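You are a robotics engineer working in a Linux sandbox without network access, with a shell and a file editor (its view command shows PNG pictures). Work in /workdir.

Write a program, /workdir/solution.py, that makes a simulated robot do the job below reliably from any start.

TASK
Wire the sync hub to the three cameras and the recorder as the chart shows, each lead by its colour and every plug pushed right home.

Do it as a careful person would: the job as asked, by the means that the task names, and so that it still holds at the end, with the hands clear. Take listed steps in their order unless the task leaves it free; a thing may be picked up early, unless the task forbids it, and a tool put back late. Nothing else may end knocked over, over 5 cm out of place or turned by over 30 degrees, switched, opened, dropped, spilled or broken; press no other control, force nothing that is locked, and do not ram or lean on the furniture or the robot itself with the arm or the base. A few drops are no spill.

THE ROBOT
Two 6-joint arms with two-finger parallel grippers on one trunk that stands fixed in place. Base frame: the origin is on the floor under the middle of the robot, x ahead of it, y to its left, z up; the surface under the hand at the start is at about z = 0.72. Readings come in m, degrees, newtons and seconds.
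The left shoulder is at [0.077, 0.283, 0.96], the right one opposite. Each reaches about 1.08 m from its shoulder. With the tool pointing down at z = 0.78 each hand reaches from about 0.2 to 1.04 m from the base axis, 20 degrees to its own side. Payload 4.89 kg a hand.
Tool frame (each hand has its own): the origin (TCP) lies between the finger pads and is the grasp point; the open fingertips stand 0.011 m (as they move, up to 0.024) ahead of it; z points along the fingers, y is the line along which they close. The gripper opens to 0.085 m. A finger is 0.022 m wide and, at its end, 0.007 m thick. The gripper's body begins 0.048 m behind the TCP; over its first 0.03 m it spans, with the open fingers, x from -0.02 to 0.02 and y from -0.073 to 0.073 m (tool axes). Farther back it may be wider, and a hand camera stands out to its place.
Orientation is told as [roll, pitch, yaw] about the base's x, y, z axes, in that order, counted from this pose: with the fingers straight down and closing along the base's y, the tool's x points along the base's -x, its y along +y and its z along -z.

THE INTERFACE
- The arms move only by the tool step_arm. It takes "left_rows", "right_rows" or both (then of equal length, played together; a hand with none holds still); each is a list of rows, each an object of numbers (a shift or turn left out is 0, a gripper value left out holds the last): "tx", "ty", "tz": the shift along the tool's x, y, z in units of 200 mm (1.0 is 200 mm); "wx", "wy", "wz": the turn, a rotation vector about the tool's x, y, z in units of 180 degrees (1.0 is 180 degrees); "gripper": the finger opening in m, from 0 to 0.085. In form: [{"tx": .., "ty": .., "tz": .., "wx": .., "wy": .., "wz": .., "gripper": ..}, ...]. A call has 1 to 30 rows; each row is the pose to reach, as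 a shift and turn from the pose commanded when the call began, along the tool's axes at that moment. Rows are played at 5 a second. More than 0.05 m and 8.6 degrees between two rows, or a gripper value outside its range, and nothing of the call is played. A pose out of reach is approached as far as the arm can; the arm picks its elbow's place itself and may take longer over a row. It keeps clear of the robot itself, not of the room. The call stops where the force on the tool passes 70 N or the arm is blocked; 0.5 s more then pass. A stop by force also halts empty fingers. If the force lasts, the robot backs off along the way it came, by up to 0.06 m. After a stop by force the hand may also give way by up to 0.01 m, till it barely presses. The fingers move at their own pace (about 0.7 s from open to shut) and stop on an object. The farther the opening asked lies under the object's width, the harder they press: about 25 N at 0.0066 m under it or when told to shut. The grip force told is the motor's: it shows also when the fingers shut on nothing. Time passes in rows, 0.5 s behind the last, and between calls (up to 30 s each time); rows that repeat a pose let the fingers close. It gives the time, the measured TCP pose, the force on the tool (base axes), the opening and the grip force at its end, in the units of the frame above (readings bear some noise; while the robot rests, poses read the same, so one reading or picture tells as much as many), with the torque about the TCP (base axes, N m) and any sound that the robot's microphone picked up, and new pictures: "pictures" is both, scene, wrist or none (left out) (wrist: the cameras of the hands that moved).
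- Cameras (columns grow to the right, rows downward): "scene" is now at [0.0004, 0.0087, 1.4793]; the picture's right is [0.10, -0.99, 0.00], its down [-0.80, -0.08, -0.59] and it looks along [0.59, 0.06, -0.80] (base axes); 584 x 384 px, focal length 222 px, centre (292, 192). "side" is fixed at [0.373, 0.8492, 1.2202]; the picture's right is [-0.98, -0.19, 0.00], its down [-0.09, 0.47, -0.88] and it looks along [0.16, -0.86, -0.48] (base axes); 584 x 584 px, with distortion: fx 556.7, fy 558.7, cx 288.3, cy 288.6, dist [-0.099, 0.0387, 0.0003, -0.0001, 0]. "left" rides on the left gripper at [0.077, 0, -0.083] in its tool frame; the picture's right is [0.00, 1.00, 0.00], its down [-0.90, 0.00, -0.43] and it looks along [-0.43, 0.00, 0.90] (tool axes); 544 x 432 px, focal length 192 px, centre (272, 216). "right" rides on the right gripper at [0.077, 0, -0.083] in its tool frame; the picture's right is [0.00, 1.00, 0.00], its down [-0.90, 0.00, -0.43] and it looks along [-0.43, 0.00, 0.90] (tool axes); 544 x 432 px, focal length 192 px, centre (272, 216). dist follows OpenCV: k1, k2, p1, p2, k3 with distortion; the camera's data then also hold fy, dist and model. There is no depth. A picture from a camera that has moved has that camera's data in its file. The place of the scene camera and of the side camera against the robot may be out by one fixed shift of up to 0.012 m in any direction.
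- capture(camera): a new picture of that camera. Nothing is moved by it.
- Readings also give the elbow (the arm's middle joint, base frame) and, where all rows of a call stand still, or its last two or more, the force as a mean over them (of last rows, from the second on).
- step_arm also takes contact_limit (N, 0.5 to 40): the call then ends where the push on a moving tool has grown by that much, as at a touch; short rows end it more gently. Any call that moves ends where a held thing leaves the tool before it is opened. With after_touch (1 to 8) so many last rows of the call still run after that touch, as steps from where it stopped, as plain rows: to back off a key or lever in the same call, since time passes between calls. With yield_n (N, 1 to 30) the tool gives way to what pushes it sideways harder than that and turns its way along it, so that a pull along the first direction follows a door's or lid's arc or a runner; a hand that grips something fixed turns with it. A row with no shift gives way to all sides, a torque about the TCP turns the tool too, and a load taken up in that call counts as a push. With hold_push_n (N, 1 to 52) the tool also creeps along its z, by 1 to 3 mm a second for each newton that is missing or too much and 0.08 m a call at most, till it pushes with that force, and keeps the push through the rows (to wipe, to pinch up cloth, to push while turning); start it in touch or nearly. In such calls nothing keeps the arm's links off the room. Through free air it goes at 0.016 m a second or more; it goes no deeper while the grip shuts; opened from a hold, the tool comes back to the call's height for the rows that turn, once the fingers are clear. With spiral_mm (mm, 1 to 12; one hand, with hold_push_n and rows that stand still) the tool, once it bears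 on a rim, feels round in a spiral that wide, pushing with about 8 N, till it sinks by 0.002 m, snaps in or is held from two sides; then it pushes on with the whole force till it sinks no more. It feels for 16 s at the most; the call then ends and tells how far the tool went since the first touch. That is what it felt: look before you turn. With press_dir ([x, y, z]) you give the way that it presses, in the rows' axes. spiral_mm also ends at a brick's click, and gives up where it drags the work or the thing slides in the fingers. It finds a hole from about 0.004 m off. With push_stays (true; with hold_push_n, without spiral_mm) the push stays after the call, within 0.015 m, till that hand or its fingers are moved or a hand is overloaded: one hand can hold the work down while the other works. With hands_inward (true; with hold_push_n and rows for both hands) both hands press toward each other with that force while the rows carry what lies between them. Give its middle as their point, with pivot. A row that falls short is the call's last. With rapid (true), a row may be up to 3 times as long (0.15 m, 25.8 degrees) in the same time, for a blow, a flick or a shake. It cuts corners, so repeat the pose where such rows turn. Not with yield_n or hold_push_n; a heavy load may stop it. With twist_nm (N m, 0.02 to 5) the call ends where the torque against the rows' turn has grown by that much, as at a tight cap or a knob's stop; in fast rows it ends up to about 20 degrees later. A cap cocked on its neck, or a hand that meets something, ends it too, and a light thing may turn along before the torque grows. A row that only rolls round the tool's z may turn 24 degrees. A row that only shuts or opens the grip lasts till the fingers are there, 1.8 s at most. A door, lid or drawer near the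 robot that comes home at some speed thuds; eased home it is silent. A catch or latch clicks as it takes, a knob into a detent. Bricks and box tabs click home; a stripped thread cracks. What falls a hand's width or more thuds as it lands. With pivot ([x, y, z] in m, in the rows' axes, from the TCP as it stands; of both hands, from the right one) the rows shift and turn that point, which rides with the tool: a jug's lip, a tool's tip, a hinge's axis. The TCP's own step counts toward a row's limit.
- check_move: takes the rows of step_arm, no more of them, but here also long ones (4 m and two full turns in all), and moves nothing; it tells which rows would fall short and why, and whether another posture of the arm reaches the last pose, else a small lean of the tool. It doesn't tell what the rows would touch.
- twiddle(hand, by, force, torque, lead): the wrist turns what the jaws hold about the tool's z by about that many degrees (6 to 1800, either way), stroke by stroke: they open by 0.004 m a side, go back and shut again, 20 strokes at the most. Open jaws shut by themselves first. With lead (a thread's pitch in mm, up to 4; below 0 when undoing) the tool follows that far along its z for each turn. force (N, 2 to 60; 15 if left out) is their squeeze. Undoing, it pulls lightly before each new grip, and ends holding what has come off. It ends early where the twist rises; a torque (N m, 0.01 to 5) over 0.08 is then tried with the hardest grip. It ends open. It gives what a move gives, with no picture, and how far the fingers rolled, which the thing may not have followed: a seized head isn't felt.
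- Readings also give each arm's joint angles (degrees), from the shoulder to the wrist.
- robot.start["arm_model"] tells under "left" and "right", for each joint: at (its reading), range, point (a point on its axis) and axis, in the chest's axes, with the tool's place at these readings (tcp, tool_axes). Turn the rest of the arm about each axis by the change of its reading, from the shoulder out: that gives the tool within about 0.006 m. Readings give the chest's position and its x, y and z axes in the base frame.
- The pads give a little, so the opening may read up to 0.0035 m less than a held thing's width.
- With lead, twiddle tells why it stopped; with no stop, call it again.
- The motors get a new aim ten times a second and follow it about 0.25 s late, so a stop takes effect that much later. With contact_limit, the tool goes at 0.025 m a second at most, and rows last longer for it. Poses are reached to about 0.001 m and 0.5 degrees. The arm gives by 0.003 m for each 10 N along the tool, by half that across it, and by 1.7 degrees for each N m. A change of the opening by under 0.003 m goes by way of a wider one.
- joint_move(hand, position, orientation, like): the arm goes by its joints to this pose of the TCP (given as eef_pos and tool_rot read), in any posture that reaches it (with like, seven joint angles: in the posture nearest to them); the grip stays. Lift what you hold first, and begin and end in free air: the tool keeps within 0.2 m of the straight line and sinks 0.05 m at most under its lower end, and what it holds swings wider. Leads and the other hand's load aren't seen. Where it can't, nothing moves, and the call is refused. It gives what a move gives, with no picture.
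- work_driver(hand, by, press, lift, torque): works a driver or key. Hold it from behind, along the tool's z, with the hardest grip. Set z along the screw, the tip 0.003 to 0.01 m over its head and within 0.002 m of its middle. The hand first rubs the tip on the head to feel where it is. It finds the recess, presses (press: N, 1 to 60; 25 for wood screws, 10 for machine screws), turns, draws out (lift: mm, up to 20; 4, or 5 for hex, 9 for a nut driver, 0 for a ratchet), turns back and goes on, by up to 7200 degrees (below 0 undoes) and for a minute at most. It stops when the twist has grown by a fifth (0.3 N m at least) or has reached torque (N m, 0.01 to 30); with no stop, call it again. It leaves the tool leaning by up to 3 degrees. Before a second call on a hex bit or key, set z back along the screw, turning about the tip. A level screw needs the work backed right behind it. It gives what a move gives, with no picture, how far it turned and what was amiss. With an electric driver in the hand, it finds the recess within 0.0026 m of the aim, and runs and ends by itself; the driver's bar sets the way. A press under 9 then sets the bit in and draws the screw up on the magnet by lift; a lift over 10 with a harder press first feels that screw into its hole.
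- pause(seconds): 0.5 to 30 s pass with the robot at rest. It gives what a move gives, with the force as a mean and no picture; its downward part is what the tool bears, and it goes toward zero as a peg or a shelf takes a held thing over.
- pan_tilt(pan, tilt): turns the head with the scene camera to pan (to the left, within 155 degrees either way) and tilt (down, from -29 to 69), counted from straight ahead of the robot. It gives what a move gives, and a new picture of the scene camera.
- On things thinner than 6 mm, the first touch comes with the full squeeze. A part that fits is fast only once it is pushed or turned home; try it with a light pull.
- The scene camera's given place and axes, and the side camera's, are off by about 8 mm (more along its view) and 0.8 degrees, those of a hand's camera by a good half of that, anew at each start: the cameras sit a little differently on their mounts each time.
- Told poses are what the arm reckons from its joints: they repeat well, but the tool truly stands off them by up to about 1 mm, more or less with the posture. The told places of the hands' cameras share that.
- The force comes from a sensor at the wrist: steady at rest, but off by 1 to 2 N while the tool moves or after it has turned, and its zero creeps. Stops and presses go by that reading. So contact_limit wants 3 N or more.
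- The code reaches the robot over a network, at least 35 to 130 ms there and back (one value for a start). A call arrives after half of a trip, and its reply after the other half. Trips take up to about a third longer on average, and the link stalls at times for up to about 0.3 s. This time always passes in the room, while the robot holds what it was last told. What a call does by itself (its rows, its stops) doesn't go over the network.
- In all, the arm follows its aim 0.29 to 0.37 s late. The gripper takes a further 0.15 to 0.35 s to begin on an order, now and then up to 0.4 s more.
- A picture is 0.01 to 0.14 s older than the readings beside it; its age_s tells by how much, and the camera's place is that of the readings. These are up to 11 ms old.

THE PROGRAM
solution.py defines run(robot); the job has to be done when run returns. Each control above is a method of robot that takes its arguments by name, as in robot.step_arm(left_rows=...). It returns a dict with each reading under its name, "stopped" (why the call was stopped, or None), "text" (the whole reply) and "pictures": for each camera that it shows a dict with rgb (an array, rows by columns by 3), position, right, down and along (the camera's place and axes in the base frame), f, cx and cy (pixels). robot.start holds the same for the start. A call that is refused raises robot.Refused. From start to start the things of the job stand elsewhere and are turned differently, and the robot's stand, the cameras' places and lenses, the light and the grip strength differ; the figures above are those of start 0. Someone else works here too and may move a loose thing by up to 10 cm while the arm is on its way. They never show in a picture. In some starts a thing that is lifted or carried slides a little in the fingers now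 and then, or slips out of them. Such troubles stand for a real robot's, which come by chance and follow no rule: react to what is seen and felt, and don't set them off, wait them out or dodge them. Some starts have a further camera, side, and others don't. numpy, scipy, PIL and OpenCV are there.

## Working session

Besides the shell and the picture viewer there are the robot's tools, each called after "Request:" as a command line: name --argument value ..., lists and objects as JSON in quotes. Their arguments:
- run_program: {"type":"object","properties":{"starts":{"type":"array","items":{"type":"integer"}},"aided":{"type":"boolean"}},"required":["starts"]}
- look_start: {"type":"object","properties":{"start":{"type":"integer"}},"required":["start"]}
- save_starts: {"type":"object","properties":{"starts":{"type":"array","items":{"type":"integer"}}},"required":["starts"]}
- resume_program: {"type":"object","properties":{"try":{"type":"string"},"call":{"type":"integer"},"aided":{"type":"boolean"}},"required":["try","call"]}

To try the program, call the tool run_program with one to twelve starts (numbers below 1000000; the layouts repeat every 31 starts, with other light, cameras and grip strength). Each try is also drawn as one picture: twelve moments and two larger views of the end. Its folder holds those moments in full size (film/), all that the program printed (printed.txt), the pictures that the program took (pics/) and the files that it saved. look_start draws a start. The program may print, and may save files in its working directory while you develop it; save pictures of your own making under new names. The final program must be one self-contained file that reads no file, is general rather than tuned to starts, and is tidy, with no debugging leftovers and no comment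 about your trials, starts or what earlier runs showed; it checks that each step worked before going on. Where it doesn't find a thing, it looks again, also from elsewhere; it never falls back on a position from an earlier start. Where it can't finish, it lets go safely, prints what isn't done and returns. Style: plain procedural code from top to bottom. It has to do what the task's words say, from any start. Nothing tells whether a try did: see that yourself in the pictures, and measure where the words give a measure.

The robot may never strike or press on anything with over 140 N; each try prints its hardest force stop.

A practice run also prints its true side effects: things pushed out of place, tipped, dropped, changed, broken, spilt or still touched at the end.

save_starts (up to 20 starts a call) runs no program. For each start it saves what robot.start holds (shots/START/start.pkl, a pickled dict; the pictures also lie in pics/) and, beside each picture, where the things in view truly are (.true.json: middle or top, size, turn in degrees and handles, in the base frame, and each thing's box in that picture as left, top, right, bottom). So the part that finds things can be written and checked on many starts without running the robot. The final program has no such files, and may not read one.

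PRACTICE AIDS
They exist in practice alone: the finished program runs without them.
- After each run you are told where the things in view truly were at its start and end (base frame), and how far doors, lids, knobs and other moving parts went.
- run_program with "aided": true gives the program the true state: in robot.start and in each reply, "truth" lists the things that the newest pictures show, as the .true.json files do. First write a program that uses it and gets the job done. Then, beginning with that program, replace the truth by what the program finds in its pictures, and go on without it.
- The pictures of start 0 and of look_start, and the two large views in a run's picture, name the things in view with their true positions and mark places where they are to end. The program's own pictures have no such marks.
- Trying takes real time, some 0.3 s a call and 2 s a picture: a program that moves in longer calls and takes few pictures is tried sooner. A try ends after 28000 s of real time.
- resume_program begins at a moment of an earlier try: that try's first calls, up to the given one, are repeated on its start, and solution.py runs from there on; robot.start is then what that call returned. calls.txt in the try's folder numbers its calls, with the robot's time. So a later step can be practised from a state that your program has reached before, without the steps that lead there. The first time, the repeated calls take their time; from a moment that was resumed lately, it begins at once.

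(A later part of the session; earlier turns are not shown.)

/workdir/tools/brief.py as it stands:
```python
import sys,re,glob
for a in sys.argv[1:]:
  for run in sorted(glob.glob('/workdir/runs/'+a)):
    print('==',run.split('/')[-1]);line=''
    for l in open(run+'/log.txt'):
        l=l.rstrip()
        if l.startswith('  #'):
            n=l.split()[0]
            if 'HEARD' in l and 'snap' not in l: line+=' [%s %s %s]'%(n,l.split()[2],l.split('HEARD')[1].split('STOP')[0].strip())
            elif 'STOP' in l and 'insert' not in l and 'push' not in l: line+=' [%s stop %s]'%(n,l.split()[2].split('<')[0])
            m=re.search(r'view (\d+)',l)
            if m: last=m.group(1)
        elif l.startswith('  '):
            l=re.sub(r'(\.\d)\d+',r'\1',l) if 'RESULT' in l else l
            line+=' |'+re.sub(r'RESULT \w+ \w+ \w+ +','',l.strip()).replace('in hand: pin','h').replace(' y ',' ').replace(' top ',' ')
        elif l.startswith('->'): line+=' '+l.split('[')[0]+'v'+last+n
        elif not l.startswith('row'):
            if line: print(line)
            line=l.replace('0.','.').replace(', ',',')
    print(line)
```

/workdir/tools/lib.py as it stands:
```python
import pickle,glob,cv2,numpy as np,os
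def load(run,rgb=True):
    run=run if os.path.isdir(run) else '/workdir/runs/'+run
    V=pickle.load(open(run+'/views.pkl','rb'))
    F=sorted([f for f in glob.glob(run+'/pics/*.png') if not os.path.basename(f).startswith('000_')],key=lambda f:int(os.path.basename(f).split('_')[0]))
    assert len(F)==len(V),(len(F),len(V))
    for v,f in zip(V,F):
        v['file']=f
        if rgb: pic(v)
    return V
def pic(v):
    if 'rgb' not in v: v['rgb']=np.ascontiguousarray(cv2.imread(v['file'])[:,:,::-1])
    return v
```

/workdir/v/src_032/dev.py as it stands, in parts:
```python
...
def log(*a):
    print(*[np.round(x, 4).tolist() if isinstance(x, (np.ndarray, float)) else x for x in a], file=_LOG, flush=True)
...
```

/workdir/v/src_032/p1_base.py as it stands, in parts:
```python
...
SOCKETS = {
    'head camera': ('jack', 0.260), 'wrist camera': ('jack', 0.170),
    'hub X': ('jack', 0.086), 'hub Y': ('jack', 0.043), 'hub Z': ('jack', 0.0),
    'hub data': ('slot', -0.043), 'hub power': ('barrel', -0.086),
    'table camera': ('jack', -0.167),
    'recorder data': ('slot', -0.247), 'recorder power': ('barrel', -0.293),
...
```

```bash
cd /workdir && cat > tools/b2.sh <<'EOF'
python3 /workdir/tools/brief.py "$@" | sed -E -e 's/\|close \[\[[^]]*\], [-0-9]*\] //' -e 's/\.0\b//g' -e 's/ camera//' -e 's/ \[\(\[.*\)\] ->//' -e 's/\|h ([-0-9.]+) [-0-9.]+ ([-0-9.]+) [-0-9]+ ([0-9]+)/(\1 \2 t\3)/g' -e 's/FORCED/F/' -e 's/\|//g' -e 's/, /,/g' -e 's/NOSNAP /NO/g' -e 's/FELT //g'
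EOF
chmod +x tools/b2.sh; tools/b2.sh '036_start153' '036_start149' | cut -c1-330
```

```text
== 036_start153
white recorder data right 90 Lv11#18 F -10 (0.2 0.3 t90) (0.6 0.7 t7) snap [0.7,-2.1,-8.4]
white hub data left -90 Lv22#50 F 24 (1.8 3.1 t90) (2.4 2.9 t24) snap [3.5,-0,-8.9]
green wrist left -30 Lv31#78 F -10 (-0 0.2 t90) (-0.7 0.3 t9) NO[-2.9,2,-9.5] (-1.1 0.1 t9) [27.7,-2.8] -6 (-0.4 0.5 t2) snap [-1.2,0.8,-14]
green hub Z left 0 Lv44#121 F 11 (-0.2 1 t90) (0.5 0.7 t12) NO[-5.5,1.6,-3.3] (-0.9 2.7 t25) [26,12.7] 26 (-0.7 1.9 t0) snap [-0.1,0.2,-14.8]
red head left -30 Lv55#161 F 8 (-0.3 0.6 t90) (0 0.3 t8) snap [-0.3,-0.4,-15.7]
red hub Y left 0 Lv66#192 F -10 (-0.8 0.1 t90) (-1.5 -0.9 t10) NO[3.1,-4.1,-5.8] (-3.2 -2.1 t26) [23.5,-13.3] -30 (-2.6 -1.6 t11) NO[-0,0.5,-9] (-4.2 -1.9 t9) [23.2,-10.1] -24 (-3.4 -1.4 t6) NO[-1.2,-0,-9] [#236 stop put_down]
red hub Y left 0 Lv79#242 F -10 (-0.9 3.5 t75) (-1.1 3 t24) NO[-5.6,-0.5,-7.3] (-1.6 2 t35) [22.3,-11.7] -28 (-2 2.1 t20) NO[-4.2,-0.4,-6.4] (-2.6 2.6 t25) [22.3,-11.3] -27 (-2.2 1.8 t20) NO[-3.7,-1.9,-6.9] [#285 stop put_down]
red hub Y left 0 Lv92#291 F -10 (-0.9 3.3 t70) (0.1 4.1 t29) NO[-0,-6.3,-6.9] (-1.2 3.7 t37) [23,-11.5] -27 (-1.4 3 t21) NO[-3.2,1.1,-7.2] (-4.3 3.9 t27) [20.1,-11.2] -29 (-3 4.2 t25) NO[-7.4,1.7,-8] [#334 stop put_down]
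red hub Y left 0 Lv105#340 F -10 (-1.9 5.4 t64) (-1.2 5.1 t32) NO[1.6,-6,-9.8] (-2.5 4.7 t42) [19.9,-12.1] -31 (-2.5 4.9 t28) NO[-4.4,1.3,-10.2] (-5.4 6.7 t41) [12.9,-7.9] -32 (-5.4 6.2 t40) NO[-0.5,5.8,-0.5] [#383 stop put_down]
red [([-.33,.13],160)] ANEW head [#394 carry<lay_anew pop] (-0.4 -0.4 t7) snap [-0,0.5,-15.2]
red hub Y left 0 Lv126#417 F 14 (0.8 1.1 t90) (0.9 0.2 t17) NO[0.2,5.7,-3.7] (0.6 2.4 t33) [25.5,15.7] 32 (0.3 2.5 t7) snap [-3.3,-0.4,-15.8]
yellow table right 30 Rv137#457 F 11 (0.4 1.1 t90) (-0 0.7 t11) NO[-2.9,-4.9,-3.3] (-1.1 2.4 t26) [25.9,13.1] 27 (-0.5 2.7 t1) snap [-0.8,-0.2,-14.9]
yellow hub X right 0 Lv150#500 F 18 (0 1.3 t90) (0.4 0.6 t19) NO[-1.4,-5.2,-4.3] (-0.3 2.7 t30) [25.3,15.3] 31 (-0.5 2.2 t5) snap [-2.4,0.3,-16.3]
black recorder power right 30 Rv161#540 pinch 0.0304 [-0.16,-0.13]
black recorder power right 30 Rv165#552 F 11 (0.3 0.4 t91) (1 1.1 t16) NO[-0.3,4.9,-1.9] (0.9 1.3 t25) [23.3,10.8] 25 (0.1 1.1 t0) snap [0.4,0.6,-11.7]
black hub power right 0 Lv178#596 F -10 (0.5 0.1 t90) (0.8 -0.4 t10) snap [-4.7,0.8,-8.8]
cpu 15.0165
== 036_start149
white recorder data right 90 Rv11#18 F 24 (2.6 1.4 t90) (3.7 0.5 t26) NO[-1.1,8,-14.8] (-2.4 1.6 t56) [11.1,17.2] 57 [#48 stop put_down]
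white recorder data right 90 Rv23#54 F -10 (1.1 0.3 t90) (0.9 -0.1 t9) NO[-5.1,-2.2,-6.8] (-2.5 -2.2 t35) [18,-9.6] -28 (-2.4 -2.2 t19) NO[-3.6,-3.9,-14.4] (-7.3 -0.1 t57) [9.2,13.7] 56 [#96 stop put_down]
white recorder data right 90 Lv37#102 F 8 (0.2 2.5 t90) (0.7 1.6 t8) snap [1.5,0.8,-12.1]
white hub data left -90 Lv48#133 F 24 (-0.2 5.8 t90) (1.3 5.3 t29) NO[4.7,-1.4,-2.3] (0.6 5.7 t32) [21.5,18.8] 41 [#159 put_down<deliver pop]
white hub data left -90 Lv58#167 F -10 [#173 stop grasp] NOGRIP [-31,0,15] 0.0291
white hub data left -90 Lv63#180 pinch 0.0397 [-0.13,-0.13] [#186 stop carry]
white hub data left -90 Lv67#192 F 11 (1.1 3.7 t78) (2.7 3.5 t1) snap [-0,-2.1,-10] CHECK hub data CHECK recorder data NOPLUG recorder data
green wrist left -30 Rv76#233 F 8 (0.5 1.4 t90) (0.7 1.6 t12) NO[9.4,1.1,-19.8] (-5.9 1.9 t58) [15.7,3.8] 13 (-5.2 1.7 t46) NO[-4.5,-3.6,-2.8] (-6.2 2 t53) [10.3,18.8] 61 [#277 stop put_down]
green wrist left -30 Rv90#283 F 8 (-1.1 5.8 t65) (0.2 6 t13) NO[-0.1,-1.2,-9.8] (-1.6 7.8 t12) [27,4] 8 (-1.4 7.2 t18) NO[-3.5,2.2,-7] (-2.1 7.2 t22) [27.1,3] 6 (-2.2 7.1 t15) NO[1.1,-0.7,-8.8]
green wrist left -30 Lv105#337 F 24 (0.7 1.7 t90) (1.2 1.8 t24) NO[-2.2,5.7,-4.2] (0 2.4 t33) [24.9,17] 34 (0.1 2.2 t8) NO[-2.6,1.3,-11.1] (0 2.5 t5) [24.9,16.1] 33 (-0.1 2.9 t8) NO[-2,1,-10.7] [#384 stop put_down]
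green wrist left -30 Rv120#390 F 14 (1.1 1.4 t90) (0.6 1.3 t15) NO[-4,-5.1,-3.6] (-0.3 3.1 t29) [25.6,15.6] 31 (0.3 3.6 t5) snap [-1.4,1.1,-14.6]
green hub Z left 0 Lv133#433 F 11 (-0.1 0.9 t89) (0.4 1.4 t11) NO[-2.8,5.2,-3.5] (-1 3.3 t27) [25.6,14.7] 30 (-1.2 3.1 t2) NO[-1.7,0,-15.3] (-2.6 2.9 t2) [23.8,13.7] 30 (-2.8 2.6 t2) NO[-0.3,0,-12.1] [#477 stop put_down]
green hub Z left 0 Lv146#483 F 18 (1 1.3 t90) (1 1 t18) NO[-1.1,6.2,-4.7] (-0.6 2.5 t34) [24.4,17.1] 35 (-0.2 2.7 t9) snap [-3.7,0.1,-16]
red head left -30 Lv157#523 F 8 (0 1.1 t90) (1.4 2 t13) NO[4.4,-1.5,-2.8] (0.5 3.2 t29) [26.4,15.6] 31 (0.6 3.4 t3) snap [-2.7,1.4,-15.7]
red hub Y left 0 Lv170#566 F 24 (0.6 1.8 t90) (1.6 1.2 t24) NO[0.9,-5.6,-5.2] (-0.2 3.1 t38) [24,18.6] 38 (-0.4 3.4 t13) NO[-4.6,-0.8,-12.7] (-1 3 t4) [23.5,17.5] 37 (-1.2 2.8 t11) NO[-3.8,-0.2,-12.4] [#610 stop put_down]
red hub Y left 0 Lv183#616 F -10 (-0.2 -0.8 t90) (0.2 -0.1 t9) NO[-5.1,0.3,-13.4] (-5.4 -2.3 t46) [17.5,-6] -19 (-5 -1.9 t31) NO[-5.6,-0.4,-12.5] (-7.9 -0.7 t59) [9.9,14.7] 56 [#655 stop put_down]
red hub Y left 0 Lv195#661 F 18 (1.2 1.6 t89) (1.8 1.6 t20) NO[-4.7,4,-4.1] (1.1 2.9 t35) [25.2,18.7] 37 (1 3.1 t12) NO[-5.3,0.8,-12.3] (1.5 2.8 t4) [25.6,18.1] 35 (1.1 2.8 t12) NO[-4.3,0.2,-12.6] [#705 stop put_down]
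red hub Y left 0 Lv208#711 F 18 (0.1 2.3 t90) (0.8 2.1 t18) NO[-3.6,-4.7,-4.2] (-0.3 3.5 t29) [25.3,15.4] 31 (-0.9 3.5 t5) snap [-2.1,0.4,-14.4]
yellow table right 30 Rv219#751 F 14 (0 1 t90) (0 0.3 t21) NO[-0.6,-6.4,-5.2] (-1.2 1.4 t34) [23.9,16.9] 35 (-0.4 1.8 t9) snap [-3.8,-1.6,-15.6]
yellow hub X right 0 Lv232#794 F 14 (-0.1 1 t90) (0.3 0.7 t19) NO[-3.4,-3.7,-5.4] (-0.9 2.4 t35) [23.7,17.4] 36 (-1 1.8 t10) snap [-4.6,0.8,-15.9]
black recorder power right 30 Rv243#834 F -10 (1 0.3 t90) (1.1 -0.5 t5) snap [-1.4,-0.9,-9.4]
black hub power right 0 Lv254#866 F 18 (1.6 1 t90) (1.2 -0.1 t21) NO[2.2,5,-3.4] (0.1 1.6 t32) [21.8,13.5] 32 (0.2 1.2 t7) snap [-2.9,1,-12.1]
white recorder data right 90 Lv265#906 F 11 (4.6 1.3 t90) SWEEP recorder data 0.7857 SWEEP recorder data 0.8696 (7.2 -0.3 t10) snap [0.1,0.7,-2.1]
cpu 22.6422
```

```bash
cd /workdir && awk '/#848 /,/#864 /' runs/036_start149/log.txt | grep -v "view " | cut -c1-150 | sed 's/STOP.*/STOP/'; cat tools/final.py; python3 tools/final.py '036*' | cut -c1-250
```

```text
  #848 t1724 carry<lay_out r [709.0, -246.4, 877.8] [0.0, -35.3, 35.6] F[-1.8, 5.5, 4.4] w15.4  
  #849 t1727 carry<insert r [749.4, -252.8, 813.1] [-0.1, -35.0, 29.8] F[-1.9, 5.7, 4.3] w15.4  
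  in hand: pin 1.1 y 0.3 top -0.5 120.0 5
  #853 t1729 snap_in<insert r [749.7, -252.9, 802.9] [-0.1, -34.8, 29.8] F[-1.9, -0.8, 0.5] w15.4  STOP
  #854 t1733 push_down<snap_in r [748.7, -253.4, 793.5] [-0.5, -39.5, 30.3] F[0.1, 1.5, 1.7] w14.7 HEARD snap STOP
  RESULT x x x snap [-1.4029, -0.9812, -9.4556]
  #855 t1735 push_down<snap_in r [748.7, -253.3, 792.9] [-0.8, -40.4, 30.6] F[-1.8, 0.7, 19.2] w14.7  
  #856 t1737 set_grip<deliver r [748.7, -253.3, 792.8] [-0.8, -40.3, 30.6] F[0.2, 0.5, 0.6] w28.2  
  #857 t1738 deliver<plug_in r [750.7, -251.9, 804.2] [0.1, -34.0, 29.5] F[0.2, -0.4, 0.0] w28.2  
  #858 t1739 deliver<plug_in r [749.2, -252.9, 793.9] [0.1, -34.9, 29.9] F[0.0, 0.0, 0.1] w28.2  
  #859 t1741 set_grip<deliver r [749.3, -252.9, 794.1] [0.1, -34.9, 29.9] F[0.2, 0.2, 0.7] w15.4  
  #860 t1743 push_down<press_home r [750.8, -252.6, 793.3] [-0.1, -34.1, 30.2] F[-4.7, 0.0, 19.4] w14.7  
  #861 t1744 set_grip<let_go r [750.8, -252.6, 793.3] [-0.1, -34.1, 30.3] F[-0.2, 0.0, 0.1] w28.2  
  #862 t1747 let_go<press_home r [651.1, -281.3, 915.3] [0.1, -33.0, 29.6] F[0.1, 0.2, 0.0] w28.2  
  #863 t1751 views_from<survey l [587.6, 249.1, 1011.3] [-0.1, 4.7, -0.1] F[-1.8, 1.5, -0.5] w85.1 r [585.8, -148.3, 1011.5] [-0.1, 4.9, 0.0] F[-1.3, 
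# final seat (z-770 / tilt) of each socket, aided runs
import sys;sys.path.insert(0,'/workdir/tools')
from lib import *
exec(open('/workdir/src/p1_base.py').read())
for a in sys.argv[1:]:
 for run in sorted(glob.glob('/workdir/runs/'+a)):
  V=pickle.load(open(run+'/views.pkl','rb'));H={}
  for v in V[-3:]:
    for t in v['truth'] or []:
        if 'plug' in t['name']:
            q=np.array(t['centre'])-v['row']['origin']
            for s,(k,l) in SOCKETS.items():
                if np.hypot(q[0],q[1]-l)<0.005 and q[2]<0.786: H[s]='%s%.1f/%d'%(t['name'][0],q[2]*1000-770,t['tilt'])
  print(run[14:],' '.join(H.get(s,'------') for s in SOCKETS))
036_start140 r5.0/0 g5.0/0 y5.0/0 r5.0/0 g5.0/0 w8.0/3 b7.0/2 y5.0/0 w8.0/0 b7.0/0
036_start149 r5.0/0 g5.0/0 y5.0/0 r5.0/0 g5.0/0 w8.0/0 b7.0/0 y5.0/0 w7.0/0 b9.0/3
036_start153 r5.0/0 g6.0/0 y5.0/0 r5.0/0 g5.0/0 w8.0/3 b7.0/1 y5.0/0 w8.0/2 b7.0/0
036_start157 r5.0/0 g5.0/0 y5.0/0 r5.0/0 g5.0/0 w8.0/0 b7.0/1 y5.0/0 w8.0/0 b8.0/3
```

```bash
cd /workdir && cat > tools/zhist.py <<'EOF'
import sys,pickle,numpy as np
exec(open('/workdir/src/p1_base.py').read())
V=pickle.load(open('/workdir/runs/'+sys.argv[1]+'/views.pkl','rb'));l=SOCKETS[sys.argv[2]][1];last=None
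for v in V:
    for t in v['truth'] or []:
        if 'plug' in t['name']:
            q=np.array(t['centre'])-V[-1]['row']['origin']
            if np.hypot(q[0],q[1]-l)<0.005 and (t['centre'],t['tilt'])!=last:
                last=(t['centre'],t['tilt']);print(v['n'],v['call'],v['tag'],*last,t['yaw'])
EOF
python3 tools/zhist.py 036_start149 'recorder power'; echo; python3 tools/zhist.py 036_start157 'recorder power'; echo;  python3 tools/zhist.py 036_start153 'wrist camera'; python3 - <<'EOF'
import glob,re,numpy as np
T=[];R=[]
for f in sorted(glob.glob('/workdir/runs/01[14-9]*/log.txt')):
    L=open(f).read().split('\n')
    for i,l in enumerate(L):
        if 'held<insert' in l and 'in hand' in L[i+1] and 'peek' in L[i+2]:
            nxt=[x for x in L[i+3:i+16] if 'RESULT' in x]
            if not nxt or 'insert' not in L[i+3]: continue
            w=L[i+1].split(); t=int(w[-1]); T.append(t)
            xy=[float(x) for x in re.findall(r'-?\d+\.\d+',nxt[0])][:2]; R.append(np.hypot(*xy))
            if t>=7: print(f[14:27],w[3],w[7],t,'rock' if any('rock' in x for x in L[i+3:i+7]) else '', nxt[0].split('[')[0][9:])
print(len(T),np.bincount(T)); print(np.percentile(R,[50,90,97,99,100]))
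EOF
```

```text
249 850 cable_by<clear_socket [0.766, -0.243, 0.796] 5 120.0
252 864 views_from<survey [0.767, -0.243, 0.777] 0 120.0
270 924 cable_by<clear_socket [0.768, -0.244, 0.779] 4 116.0
271 930 held<insert [0.767, -0.241, 0.779] 4 120.0
273 943 views_from [0.766, -0.243, 0.779] 3 119.0

115 368 cable_by<clear_socket [0.867, -0.492, 0.789] 8 120.0
118 382 views_from<survey [0.866, -0.494, 0.778] 4 120.0
124 396 cable_by<clear_socket [0.866, -0.494, 0.778] 3 120.0

37 93 cable_by<clear_socket [0.766, 0.171, 0.8] 9 59.0
40 99 held<insert [0.764, 0.172, 0.815] 9 58.0
41 107 held<insert [0.766, 0.171, 0.799] 2 60.0
42 119 views_from<survey [0.767, 0.17, 0.775] 0 60.0
77 240 views_from<survey [0.767, 0.171, 0.775] 1 64.0
82 250 held<plug_in [0.767, 0.17, 0.775] 1 64.0
90 289 views_from<survey [0.767, 0.171, 0.776] 1 56.0
95 299 held<plug_in [0.767, 0.17, 0.776] 1 56.0
103 338 views_from<survey [0.767, 0.171, 0.776] 1 50.0
108 348 held<plug_in [0.767, 0.17, 0.776] 1 50.0
116 387 views_from<survey [0.767, 0.171, 0.776] 2 39.0
119 396 lifted [0.767, 0.171, 0.776] 1 39.0
124 415 views_from<survey [0.767, 0.17, 0.776] 1 39.0
135 455 views_from<survey [0.767, 0.17, 0.776] 0 39.0
011_start32/l 0.9 0.8 8  white recorder data snap 
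011_start35/l -1.2 1.5 8  green hub Z NOSNAP 
011_start35/l -1.7 2.6 8  green hub Z NOSNAP 
011_start35/l -1.3 1.7 8  green hub Z NOSNAP 
011_start35/l -1.2 1.6 8  green hub Z NOSNAP 
011_start35/l -1.6 2.4 7  green hub Z NOSNAP 
011_start35/l -1.8 2.3 9  green hub Z NOSNAP 
011_start35/l -1.8 1.5 8  green hub Z NOSNAP 
011_start35/l -0.9 5.7 24  green hub Z NOSNAP 
011_start35/l -1.3 5.2 31  green hub Z NOSNAP 
011_start35/l -1.1 5.4 26  green hub Z NOSNAP 
011_start35/l -1.2 5.6 27  green hub Z NOSNAP 
011_start35/l -0.6 5.1 27  green hub Z NOSNAP 
011_start35/l -2.7 5.0 44  green hub Z NOSNAP 
011_start35/l -2.7 4.4 40  green hub Z NOSNAP 
011_start39/l -1.4 1.8 10  black hub power snap 
011_start39/l -0.7 1.3 7  black hub power snap 
011_start41/l 0.7 0.1 7  red head camera snap 
014_start46/l -0.7 2.2 7 rock green hub Z snap 
014_start47/l 3.0 0.9 8  white recorder data snap 
014_start51/l 0.7 0.9 11 rock green wrist camera snap 
014_start53/l 1.9 -0.4 7  white recorder data snap 
014_start55/l 3.5 2.2 10 rock yellow hub X snap 
015_start60/l 3.5 0.7 10  white recorder data snap 
015_start77/l 2.0 0.8 8  black recorder power snap 
015_start78/l -0.1 1.0 7  green wrist camera snap 
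015_start80/l 0.7 0.4 7  red head camera snap 
016_start63/l 2.5 -0.2 9  white recorder data snap 
016_start63/l 0.5 0.2 7  green wrist camera snap 
016_start65/l 3.0 -0.1 11  white recorder data snap 
016_start69/l -0.6 2.7 10 rock green wrist camera snap 
016_start72/l -0.8 2.0 7 rock green hub Z snap 
016_start74/l 1.4 1.2 7  green hub Z snap 
016_start75/l 3.0 0.4 13  black recorder power snap 
016_start76/l 4.5 -0.7 23 rock white hub data NOSNAP 
016_start76/l 3.9 -0.5 21  white hub data snap 
016_start76/l 5.0 -0.4 21  white hub data snap 
016_start79/l 1.2 0.9 7 rock green wrist camera snap 
017_start65/l 1.8 -0.0 10  white recorder data snap 
017_start84/l -1.0 4.9 8 rock red hub Y snap 
018_start100/ -0.7 2.2 9 rock green wrist camera snap 
018_start101/ 0.2 -0.2 10 rock red head camera snap 
018_start89/l 2.0 0.9 7  black recorder power snap 
018_start91/l -0.6 3.6 7  green hub Z snap 
018_start92/l 0.7 -0.0 9  green wrist camera snap 
018_start94/l 0.6 0.5 8 rock green wrist camera snap 
018_start95/l 3.0 0.5 10  white recorder data snap 
018_start97/l 2.2 0.7 14  yellow table camera NOSNAP 
018_start97/l 0.9 2.1 24  yellow table camera NOSNAP 
018_start97/l 1.1 2.5 24  yellow table camera NOSNAP 
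018_start97/l -3.6 -0.3 17  black hub power NOSNAP 
018_start97/l -2.7 1.6 9  black hub power NOSNAP 
018_start97/l -3.3 1.5 18  black hub power snap 
018_start97/l -2.9 1.1 7 rock black hub power snap 
019_start103/ 0.4 0.2 8  yellow table camera snap 
019_start106/ 4.1 -2.1 11  white recorder data snap 
019_start109/ -1.9 0.5 7 rock green wrist camera snap 
019_start110/ 1.4 1.1 9  white hub data snap 
019_start111/ -0.8 1.5 10 rock green wrist camera snap 
829 [143 469  16  56  41  22  23  15  11   6   8   3   0   1   1   0   0   1
   1   0   0   2   0   1   3   0   1   2   0   0   0   1   0   0   0   0
   0   0   0   0   1   0   0   0   1]
[ 1.24247867  2.46414031  4.01570896 10.05230618 15.04809115]
```

```bash
cd /workdir && python3 - <<'EOF'
import glob,re,numpy as np
out=[]
for f in sorted(glob.glob('/workdir/runs/036*/log.txt')):
    L=open(f).read().split('\n')
    for i,l in enumerate(L):
        if re.match(r'(white|green|red|yellow|black) ',l): c=l[0]
        if 'RESULT' in l and 'NOSNAP' in l:
            z=float(re.findall(r'-?\d+\.\d+',l)[2]); st=L[i-1].split('hand): ')[1][:22] if 'STOP' in L[i-1] else 'timeout'
            h=[x for x in L[i:i+5] if 'in hand' in x][0].split()[-1]
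            out.append((st,round(z,1),c,int(h),f[23:26]))
for st in sorted({o[0] for o in out}): print(st,' '.join('%s%.1f/t%d'%(o[2],o[1],o[3]) for o in sorted(out) if o[0]==st))
EOF
tools/b2.sh '036_start157' '036_start140' | grep NO | cut -c1-250
```

```text
white recorder data right 90 Lv11#18 F 18 (3.7 1.2 t90) (3.6 0.8 t21) NO[-0.8,3.2,2.6] (3.7 0.5 t21) [26.7,9.4] 19 (4 0.6 t1) snap [0.5,-1.6,-10.1]
white hub data right -90 Lv24#62 F 14 (0.6 2.4 t90) (0.5 1.9 t17) NO[4.4,2.2,-1.8] (0.8 2.1 t15) [25.5,5.7] 13 (0.9 1.6 t4) snap [2.4,0.5,-10.2]
green wrist right -30 Lv39#114 F 11 (0.3 1.1 t90) (0.3 1.2 t15) NO[4.5,-2.9,-8] (0.1 1.2 t12) [28.7,7] 14 (0.8 1.6 t1) snap [-0.9,0.5,-15]
green hub Z right 0 Lv52#157 F 8 (0.7 1.2 t90) (0.8 0.5 t13) NO[4.4,0.2,-7.4] (0.7 0.4 t11) [29.1,6.5] 13 (0.6 0.6 t0) snap [-0.6,-0.9,-14.5]
red head right -30 Rv63#197 F 8 (-0.3 0.7 t90) (1.5 0.6 t12) NO[4.1,-2.6,-7.6] (0.6 1.7 t10) [29.2,6.4] 12 (0.9 1.4 t0) snap [-0.8,0.5,-14.6]
yellow table right 30 Rv85#269 F 14 (-0.6 0.9 t90) (0.9 0.5 t18) NO[4.8,3.5,-1.1] (0.8 0 t18) [28.4,8.5] 17 (0.4 0.4 t2) snap [-0.4,-0.5,-14.7]
yellow hub X right 0 Lv98#312 F -10 (-0.5 0.1 t90) (-0.8 -0.1 t9) NO[-3,2.7,-9.4] (-0.2 0 t8) [28.4,-3.8] -8 (0 0.2 t1) snap [-2,-0.5,-14.5]
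black hub power right 0 Lv120#384 F 14 (1.3 0.8 t90) (1.3 -0.2 t14) NO[4.2,-0.3,-5.5] (0.4 -0.5 t12) [25.2,5.5] 12 (1 -0.5 t1) snap [-1.2,-0,-10.6]
white recorder data right 90 Lv11#18 F 18 (2.8 1 t90) (3.4 1.8 t22) NO[-2.5,3.2,1.9] (3.2 0.7 t22) [25.9,9] 19 (4 0.9 t2) snap [0.5,-0.5,-9.9]
white hub data right -90 Lv24#62 F 24 (1.9 3.4 t90) (3.3 2.1 t28) NO[7.9,-0.4,-2.2] (2.5 2.4 t24) [26.5,8] 17 (2.9 2.2 t11) snap [3.4,0.7,-9.9]
green wrist right -30 Lv39#114 F 24 (0.6 1.7 t90) (1.1 0.9 t24) NO[4.2,-2.6,-1.7] (1.3 0.7 t24) [27.4,12.2] 24 (0.2 1.1 t0) snap [-2,1.2,-15.3]
green hub Z right 0 Lv52#157 F 18 (0.4 1.2 t90) (-0.5 0.5 t19) NO[4.8,-2,-1.9] (0 0.5 t19) [27.6,8.9] 18 (-0.1 0.3 t1) snap [-2,0,-15.7]
red head right -30 Rv63#197 F -10 [#203 stop grasp] NOGRIP [-27,0,11] 0.0249
red head right -30 Lv68#209 F 24 (-0.2 1.4 t90) (0.7 0.3 t25) NO[4.5,-2,-1.9] (0.9 0.8 t25) [27.3,12] 24 (0.9 1.1 t1) snap [-1.1,1.3,-15.4]
red hub Y right 0 Lv81#252 F 11 (0.4 1.8 t90) (0.2 1.4 t12) NO[4.4,0,-9.1] (0.3 0.8 t9) [28.3,6.7] 13 (-0.1 1.4 t2) snap [-1.7,-0.2,-14.5]
yellow table right 30 Rv92#292 F 11 (0.2 0.6 t90) (0.3 0.2 t11) NO[2.1,0.4,-10.5] (0.4 0.5 t7) [28.7,5.9] 12 (0.6 0.2 t1) snap [-1.5,-1.3,-15]
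yellow hub X right 0 Lv105#335 F 14 (0.5 0.8 t90) (0.9 0.7 t15) NO[3.3,-0.7,-8.5] (-0.1 -0.5 t11) [28.7,5.9] 12 (0.9 -0.6 t2) snap [-1.7,0.1,-15.2]
black recorder power right 30 Rv116#375 F 18 (0.9 0.6 t90) (1.8 -0.1 t24) NO[5.1,3.6,-1.2] (1.5 0.4 t24) [24.4,9.1] 20 (2.1 0.3 t6) snap [-0.8,-0.8,-11]
black hub power right 0 Lv129#419 F 14 (0.6 0.5 t90) (0.9 -0.3 t17) NO[4.2,-0.7,-5.3] (0.6 0.2 t12) [25,7.4] 16 (1.1 -0.1 t1) snap [-2.2,-0.2,-11]Traceback (most recent call last):
  File "<stdin>", line 9, in <module>
IndexError: list index out of range
```

```bash
cd /workdir && python3 - <<'EOF'
import glob,re,numpy as np
out=[]
for f in sorted(glob.glob('/workdir/runs/036*/log.txt')):
    L=open(f).read().split('\n')
    for i,l in enumerate(L):
        if re.match(r'(white|green|red|yellow|black) ',l): c=l[0]
        if 'RESULT' in l and 'NOSNAP' in l:
            z=float(re.findall(r'-?\d+\.\d+',l)[2]); st=L[i-1].split('STOP')[1].split('hand): ')[-1][:42] if 'STOP' in L[i-1] else 'timeout'
            h=[x for x in L[i:i+5] if 'in hand' in x][0].split()[-1]
            out.append((st,round(z,1),c,int(h),f[23:26]))
for st in sorted({o[0] for o in out}): print(st,'::',' '.join('%s%.1f/t%d'%(o[2],o[1],o[3]) for o in sorted(out) if o[0]==st))
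EOF
```

```text
Traceback (most recent call last):
  File "<stdin>", line 9, in <module>
IndexError: list index out of range
```

```bash
cd /workdir && python3 - <<'EOF'
import glob,re,numpy as np
out=[]
for f in sorted(glob.glob('/workdir/runs/036*/log.txt')):
    L=open(f).read().split('\n')
    for i,l in enumerate(L):
        if re.match(r'(white|green|red|yellow|black) ',l): c=l[0]
        if 'RESULT' in l and 'NOSNAP' in l:
            z=float(re.findall(r'-?\d+\.\d+',l)[2]); st=L[i-1].split('STOP')[1].split('hand): ')[-1][:42] if 'STOP' in L[i-1] else 'timeout'
            h=([x for x in L[i:i+5] if 'in hand' in x]+['-1'])[0].split()[-1]
            out.append((st,round(z,1),c,int(h),f[23:26]))
for st in sorted({o[0] for o in out}): print(st,'::',' '.join('%s%.1f/t%d'%(o[2],o[1],o[3]) for o in sorted(out) if o[0]==st))
EOF
```

```text
it sank and bears again, or is held from t :: g-15.3/t2 w-14.8/t56 w-14.4/t57 r-12.7/t-1 r-12.5/t-1 r-12.5/t59 r-12.4/t4 g-11.2/t5 g-10.8/t-1 y-10.5/t7 g-9.9/t12 g-9.5/t9 y-9.5/t8 r-9.2/t9 r-9.0/t-1 r-9.0/t9 g-8.8/t-1 y-8.5/t11 g-8.0/t12 r-7.7/t10 g-7.5/t11 g-7.1/t22 r-6.4/t25 b-5.6/t12 b-5.4/t12 w-2.2/t24
the arm was blocked (forearm on something  :: r-12.7/t4
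timeout :: g-19.8/t58 r-13.5/t46 g-12.2/t-1 r-10.3/t41 r-9.8/t42 r-8.1/t-1 r-7.3/t35 r-7.2/t27 r-7.0/t37 r-6.9/t-1 w-6.9/t35 r-5.9/t26 y-5.5/t35 r-5.2/t38 y-5.2/t34 g-4.8/t34 r-4.3/t29 y-4.3/t30 g-4.2/t33 r-4.1/t35 r-3.8/t33 g-3.6/t27 g-3.6/t29 b-3.5/t32 g-3.3/t25 y-3.3/t26 g-2.9/t53 r-2.9/t29 w-2.3/t32 r-2.0/t25 b-1.9/t25 g-1.9/t19 w-1.8/t15 g-1.7/t24 b-1.3/t24 y-1.1/t18 r-0.5/t-1 w2.0/t22 w2.6/t21
```

```bash
cd /workdir && grep -H -B4 -A3 "blocked" runs/036*/log.txt | cut -c24-260; grep -c blocked runs/0[123]*/log.txt | grep -v ":0"; python3 - <<'EOF'
import pickle
V=pickle.load(open('/workdir/runs/036_start149/views.pkl','rb'))
for v in V:
    if v['tag'].startswith('held<insert') and 585<v['call']<705 and v['read']['left_tool_rot'][1]<-50: print(v['n'],v['call'],v['read']['left_eef_pos'],v['read']['left_tool_rot'],v['read']['left_elbow'],v['read']['left_joint angles'])
EOF
```

```text
xt-  #200 t378 grasp<grasp r [633.0, -651.7, 783.8] [-0.1, 64.6, 100.5] F[0.8, -1.2, 0.5] w84.7  
xt-  #201 view 65 right grasp<grasp
xt-  close [[0.0, -1.0], 0]
xt-  #202 t380 grasp<grasp r [633.3, -652.9, 762.4] [0.0, 65.4, 100.2] F[0.4, -1.3, -0.4] w24.9  
xt:  #203 t382 grasp<grasp r [634.5, -653.6, 771.9] [-1.3, 65.7, 99.0] F[0.3, 0.4, -0.5] w24.9  STOP row 4 (right hand): the arm was blocked (forearm on something outside); the com
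xt-  NOGRIP [-27.0, 0.0, 11.0] 0.0249
xt-  #204 t383 set_grip<grasp r [634.6, -653.8, 771.8] [-1.3, 65.7, 99.0] F[0.0, 0.0, -0.6] w29.6  
xt-  #205 t385 plug_in<wire_lead r [634.2, -653.8, 871.5] [0.4, 65.8, 99.6] F[0.5, -0.3, -0.5] w29.6  

xt-  #170 t343 grasp<grasp l [673.8, -81.5, 783.6] [0.5, 64.9, -168.3] F[6.2, -3.8, -0.3] w85.1  
xt-  #171 view 60 left grasp<grasp
xt-  close [[3.0, 0.0], 0]
xt-  #172 t345 grasp<grasp l [677.4, -80.8, 767.7] [1.2, 65.6, -167.8] F[6.4, -3.9, -1.1] w29.1  
xt:  #173 t346 grasp<grasp l [675.2, -78.2, 777.2] [0.5, 65.7, -168.0] F[0.1, -0.3, -0.4] w29.1  STOP row 3 (left hand): the arm was blocked (forearm on something outside); the comm
xt-  NOGRIP [-31.0, 0.0, 15.0] 0.0291
xt-  #174 t347 set_grip<grasp l [674.9, -78.2, 777.3] [0.4, 65.7, -168.0] F[0.0, -0.1, -0.4] w29.1  
xt-  #175 t349 plug_in<wire_lead l [674.8, -77.9, 877.6] [0.3, 65.7, -167.7] F[-0.1, 0.3, 0.0] w29.1  

xt-  #418 t860 carry<insert l [750.0, 230.1, 810.4] [-0.3, -59.9, -29.9] F[-0.7, 0.1, 0.1] w14.7  
xt-  #419 view 130 left held<insert
xt-  in hand: pin 0.3 y -0.0 top 3.6 -120.0 5
xt-  #420 t862 snap_in<insert l [750.0, 230.6, 796.5] [-0.3, -59.9, -29.9] F[0.9, 0.0, -0.7] w14.7  STOP row 7 (left hand): the force on the tool changed by as much as was asked; the c
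xt:  #421 t866 push_down<snap_in l [748.6, 231.6, 784.0] [0.0, -62.5, -30.8] F[-0.4, -0.7, -4.0] w14.7 HEARD snap STOP row 5 (left hand): the arm was blocked (forearm on something outside); the comm
xt-  RESULT x x x snap [-1.4227, 1.1425, -14.61]
xt:  #422 t867 push_down<snap_in l [748.7, 231.5, 784.0] [0.5, -62.5, -31.4] F[-1.8, 0.1, -4.3] w14.7  STOP row 4 (left hand): the arm was blocked (forearm on something outside); the comm
xt-  #423 t869 set_grip<deliver l [748.8, 231.4, 785.2] [0.6, -62.7, -31.4] F[0.4, 0.1, -0.1] w28.2  
xt-  #424 t870 deliver<plug_in l [752.5, 230.3, 811.6] [-0.2, -34.9, -30.2] F[0.0, 0.7, -1.2] w28.2  
xt-  #425 t872 deliver<plug_in l [751.6, 229.6, 793.6] [-0.2, -34.9, -30.2] F[-0.5, 0.1, 0.5] w28.2  

xt-  #508 t1050 carry<insert l [748.1, 49.6, 809.9] [-0.6, -59.9, 0.4] F[-0.9, 0.0, -0.1] w14.7  
xt-  #509 view 154 left held<insert
xt-  in hand: pin -0.2 y -0.5 top 2.7 -90.0 9
xt-  #510 t1052 snap_in<insert l [748.5, 50.2, 794.7] [-0.3, -60.0, 0.3] F[0.9, -0.2, -0.8] w14.7  STOP row 7 (left hand): the force on the tool changed by as much as was asked; the c
xt:  #511 t1056 push_down<snap_in l [744.4, 50.1, 782.5] [0.3, -66.6, -0.4] F[-10.4, 0.5, 3.5] w14.7 HEARD snap STOP row 5 (left hand): the arm was blocked (forearm on something outside); the comm
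xt-  RESULT x x x snap [-3.7272, 0.1312, -16.0065]
xt:  #512 t1057 push_down<snap_in l [744.4, 50.1, 782.9] [0.4, -66.7, -0.4] F[-6.9, 1.6, 7.7] w14.7  STOP row 3 (left hand): the arm was blocked (forearm on something outside); the comm
xt-  #513 t1059 set_grip<deliver l [744.3, 50.0, 782.9] [0.5, -66.7, -0.6] F[0.7, -0.4, 0.4] w28.2  
xt-  #514 t1061 deliver<plug_in l [750.4, 50.4, 811.6] [0.0, -35.0, -0.3] F[-0.6, 0.7, -0.7] w28.2  
xt-  #515 t1062 deliver<plug_in l [748.6, 50.3, 793.7] [0.0, -34.9, -0.3] F[0.3, -0.3, 0.8] w28.2  

xt-  in hand: pin 0.6 y 0.0 top 3.4 60.0 3
xt-  #553 t1137 snap_in<insert l [750.3, 320.5, 798.3] [0.2, -60.3, -30.5] F[0.0, 0.3, -0.1] w14.7  STOP row 7 (left hand): the force on the tool changed by as much as was asked; the c
xt-  #554 t1141 push_down<snap_in l [747.4, 322.0, 783.6] [0.5, -64.6, -31.0] F[1.3, 0.9, 1.4] w14.7 HEARD snap STOP row 5 (left hand): it sank and bears again, or is held from two sides; the comm
xt-  RESULT x x x snap [-2.7548, 1.4187, -15.7917]
xt:  #555 t1142 push_down<snap_in l [747.3, 321.9, 783.6] [1.6, -64.8, -32.1] F[-3.8, -1.1, 0.3] w14.7  STOP row 4 (left hand): the arm was blocked (forearm on something outside); the comm
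xt-  #556 t1144 set_grip<deliver l [747.5, 322.0, 783.8] [1.4, -64.7, -32.1] F[0.8, 0.5, 0.3] w28.2  
xt-  #557 t1145 deliver<plug_in l [752.7, 319.7, 812.2] [-0.1, -35.1, -30.0] F[-0.4, 0.7, -1.0] w28.2  
xt-  #558 t1147 deliver<plug_in l [752.1, 319.6, 793.6] [-0.1, -35.0, -30.0] F[-0.2, -0.3, 0.7] w28.2  

xt-  #591 t1209 carry<insert l [749.7, 92.8, 810.5] [-0.1, -59.9, -0.3] F[-0.2, -0.4, 0.0] w14.7  
xt-  #592 view 178 left held<insert
xt-  in hand: pin -0.4 y -0.6 top 3.4 180.0 13
xt-  #593 t1211 snap_in<insert l [750.0, 93.4, 795.3] [0.1, -60.2, -0.3] F[0.0, 0.9, -0.9] w14.7  STOP row 7 (left hand): the force on the tool changed by as much as was asked; the c
xt:  #594 t1220 push_down<snap_in l [745.1, 92.1, 786.5] [1.0, -67.4, 0.7] F[-4.7, 0.1, -1.2] w15.4  STOP row 5 (left hand): the arm was blocked (forearm on something outside); the comm
xt-  RESULT x x x NOSNAP [-4.6188, -0.863, -12.7025]
xt-  #595 t1222 snap_in<insert l [746.5, 92.3, 819.8] [-0.2, -67.4, 0.9] F[0.2, 0.1, -0.7] w15.4  
xt-  #596 view 179 left held<insert

xt-  #779 t1592 carry<insert r [750.3, -126.1, 808.3] [0.7, -60.1, 29.5] F[0.0, 0.4, 0.1] w14.7  
xt-  #780 view 229 right held<insert
xt-  in hand: pin -0.4 y -0.3 top 1.8 120.0 9
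xt-  #781 t1594 snap_in<insert r [751.0, -125.9, 796.0] [-0.2, -59.9, 29.8] F[0.2, 0.1, 0.4] w14.7  STOP row 7 (right hand): the force on the tool changed by as much as was asked; the 
xt:  #782 t1599 push_down<snap_in r [747.1, -127.9, 782.3] [-1.1, -66.5, 30.5] F[2.2, 2.4, -3.9] w14.7 HEARD snap STOP row 5 (right hand): the arm was blocked (forearm on something outside); the com
xt-  RESULT x x x snap [-3.846, -1.6858, -15.6449]
xt:  #783 t1601 push_down<snap_in r [747.3, -128.0, 782.6] [-0.7, -66.5, 30.2] F[0.7, 5.8, -7.8] w14.7  STOP row 4 (right hand): the arm was blocked (forearm on something outside); the com
xt-  #784 t1602 set_grip<deliver r [748.1, -127.9, 782.8] [-0.7, -66.6, 30.3] F[0.1, 0.6, 0.3] w28.2  
xt-  #785 t1604 deliver<plug_in r [751.0, -127.5, 812.0] [0.1, -34.9, 29.7] F[0.5, -1.7, -1.1] w28.2  
xt-  #786 t1606 deliver<plug_in r [750.8, -126.2, 793.9] [0.0, -34.9, 29.7] F[0.1, 0.1, 0.4] w28.2  

xt-  #819 t1670 carry<insert r [748.3, 136.0, 808.1] [0.0, -60.0, -0.4] F[-0.5, 0.1, 0.0] w14.7  
xt-  #820 view 240 right held<insert
xt-  in hand: pin -1.0 y 0.2 top 1.8 -91.0 10
xt-  #821 t1672 snap_in<insert r [747.9, 135.9, 793.3] [-0.1, -60.0, 0.1] F[0.3, -0.5, -0.6] w14.7  STOP row 7 (right hand): the force on the tool changed by as much as was asked; the 
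xt:  #822 t1678 push_down<snap_in r [744.0, 136.8, 781.3] [0.0, -67.2, -1.6] F[-12.0, -5.2, -1.2] w14.7 HEARD snap STOP row 5 (right hand): the arm was blocked (forearm on something outside); the com
xt-  RESULT x x x snap [-4.6706, 0.8327, -15.9357]
xt:  #823 t1679 push_down<snap_in r [745.1, 137.0, 782.3] [0.7, -67.4, -2.8] F[-10.5, -4.2, -4.8] w15.4  STOP row 5 (right hand): the arm was blocked (forearm on something outside); the com
xt-  #824 t1681 set_grip<deliver r [745.1, 137.0, 782.9] [0.7, -67.3, -2.8] F[-0.1, 0.4, 0.1] w28.2  
xt-  #825 t1683 deliver<plug_in r [751.3, 137.0, 808.9] [0.2, -35.3, -0.3] F[0.7, -1.4, -0.7] w28.2  
xt-  #826 t1684 deliver<plug_in r [749.2, 136.2, 794.0] [-0.4, -34.8, 0.1] F[0.1, 0.1, 0.6] w28.2  

xt-  in hand: pin 0.2 y 0.3 top 1.2 0.0 7
xt-  #893 t1806 snap_in<insert r [747.0, -35.8, 791.1] [-0.2, -60.1, -0.2] F[0.6, -0.1, -1.1] w14.7  STOP row 7 (right hand): the force on the tool changed by as much as was asked; the 
xt-  #894 t1815 push_down<snap_in r [743.6, -35.0, 782.6] [-4.5, -66.2, 3.3] F[-0.2, -0.1, 0.5] w15.4 HEARD snap STOP row 5 (right hand): it sank and bears again, or is held from two sides; the com
xt-  RESULT x x x snap [-2.9884, 1.0259, -12.1923]
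xt:  #895 t1816 push_down<snap_in r [743.5, -35.0, 782.4] [-4.4, -66.7, 3.2] F[-5.4, -1.3, 0.4] w14.7  STOP row 4 (right hand): the arm was blocked (forearm on something outside); the com
xt-  #896 t1819 set_grip<deliver r [743.4, -35.0, 782.4] [-4.4, -66.7, 3.2] F[0.2, 0.4, 0.0] w28.2  
xt-  #897 t1820 deliver<plug_in r [749.9, -35.8, 812.6] [-0.1, -34.9, -0.1] F[1.2, -1.4, -0.9] w28.2  
xt-  #898 t1822 deliver<plug_in r [747.6, -36.2, 793.5] [0.0, -34.9, -0.2] F[-0.6, -0.3, 0.3] w28.2  
runs/036_start140/log.txt:1
runs/036_start149/log.txt:12
178 592 [0.7497, 0.0928, 0.8105] [-0.1, -59.9, -0.3] [0.3831, 0.2901, 1.203] [20.8, 55.1, 0.0, 100.3, 213.6, 107.6, 10.6]
179 596 [0.7465, 0.0923, 0.8198] [-0.2, -67.4, 0.9] [0.3929, 0.2789, 1.1839] [21.9, 58.2, 0.0, 99.2, 223.1, 110.7, 9.2]
180 604 [0.7485, 0.0932, 0.8095] [-0.4, -60.0, -0.3] [0.3839, 0.29, 1.203] [20.7, 55.2, 0.0, 100.5, 214.2, 107.2, 10.5]
203 687 [0.749, 0.0934, 0.8113] [0.4, -59.7, -0.7] [0.3821, 0.2899, 1.205] [20.8, 54.8, 0.0, 100.4, 213.2, 107.7, 10.5]
204 691 [0.7442, 0.0936, 0.8213] [0.2, -67.5, 0.5] [0.3919, 0.279, 1.185] [21.8, 58.0, 0.0, 99.7, 223.5, 110.8, 9.0]
205 699 [0.7486, 0.0932, 0.8111] [-0.4, -60.1, 0.2] [0.3831, 0.289, 1.2029] [20.9, 55.1, 0.0, 100.4, 213.9, 107.8, 10.9]
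```

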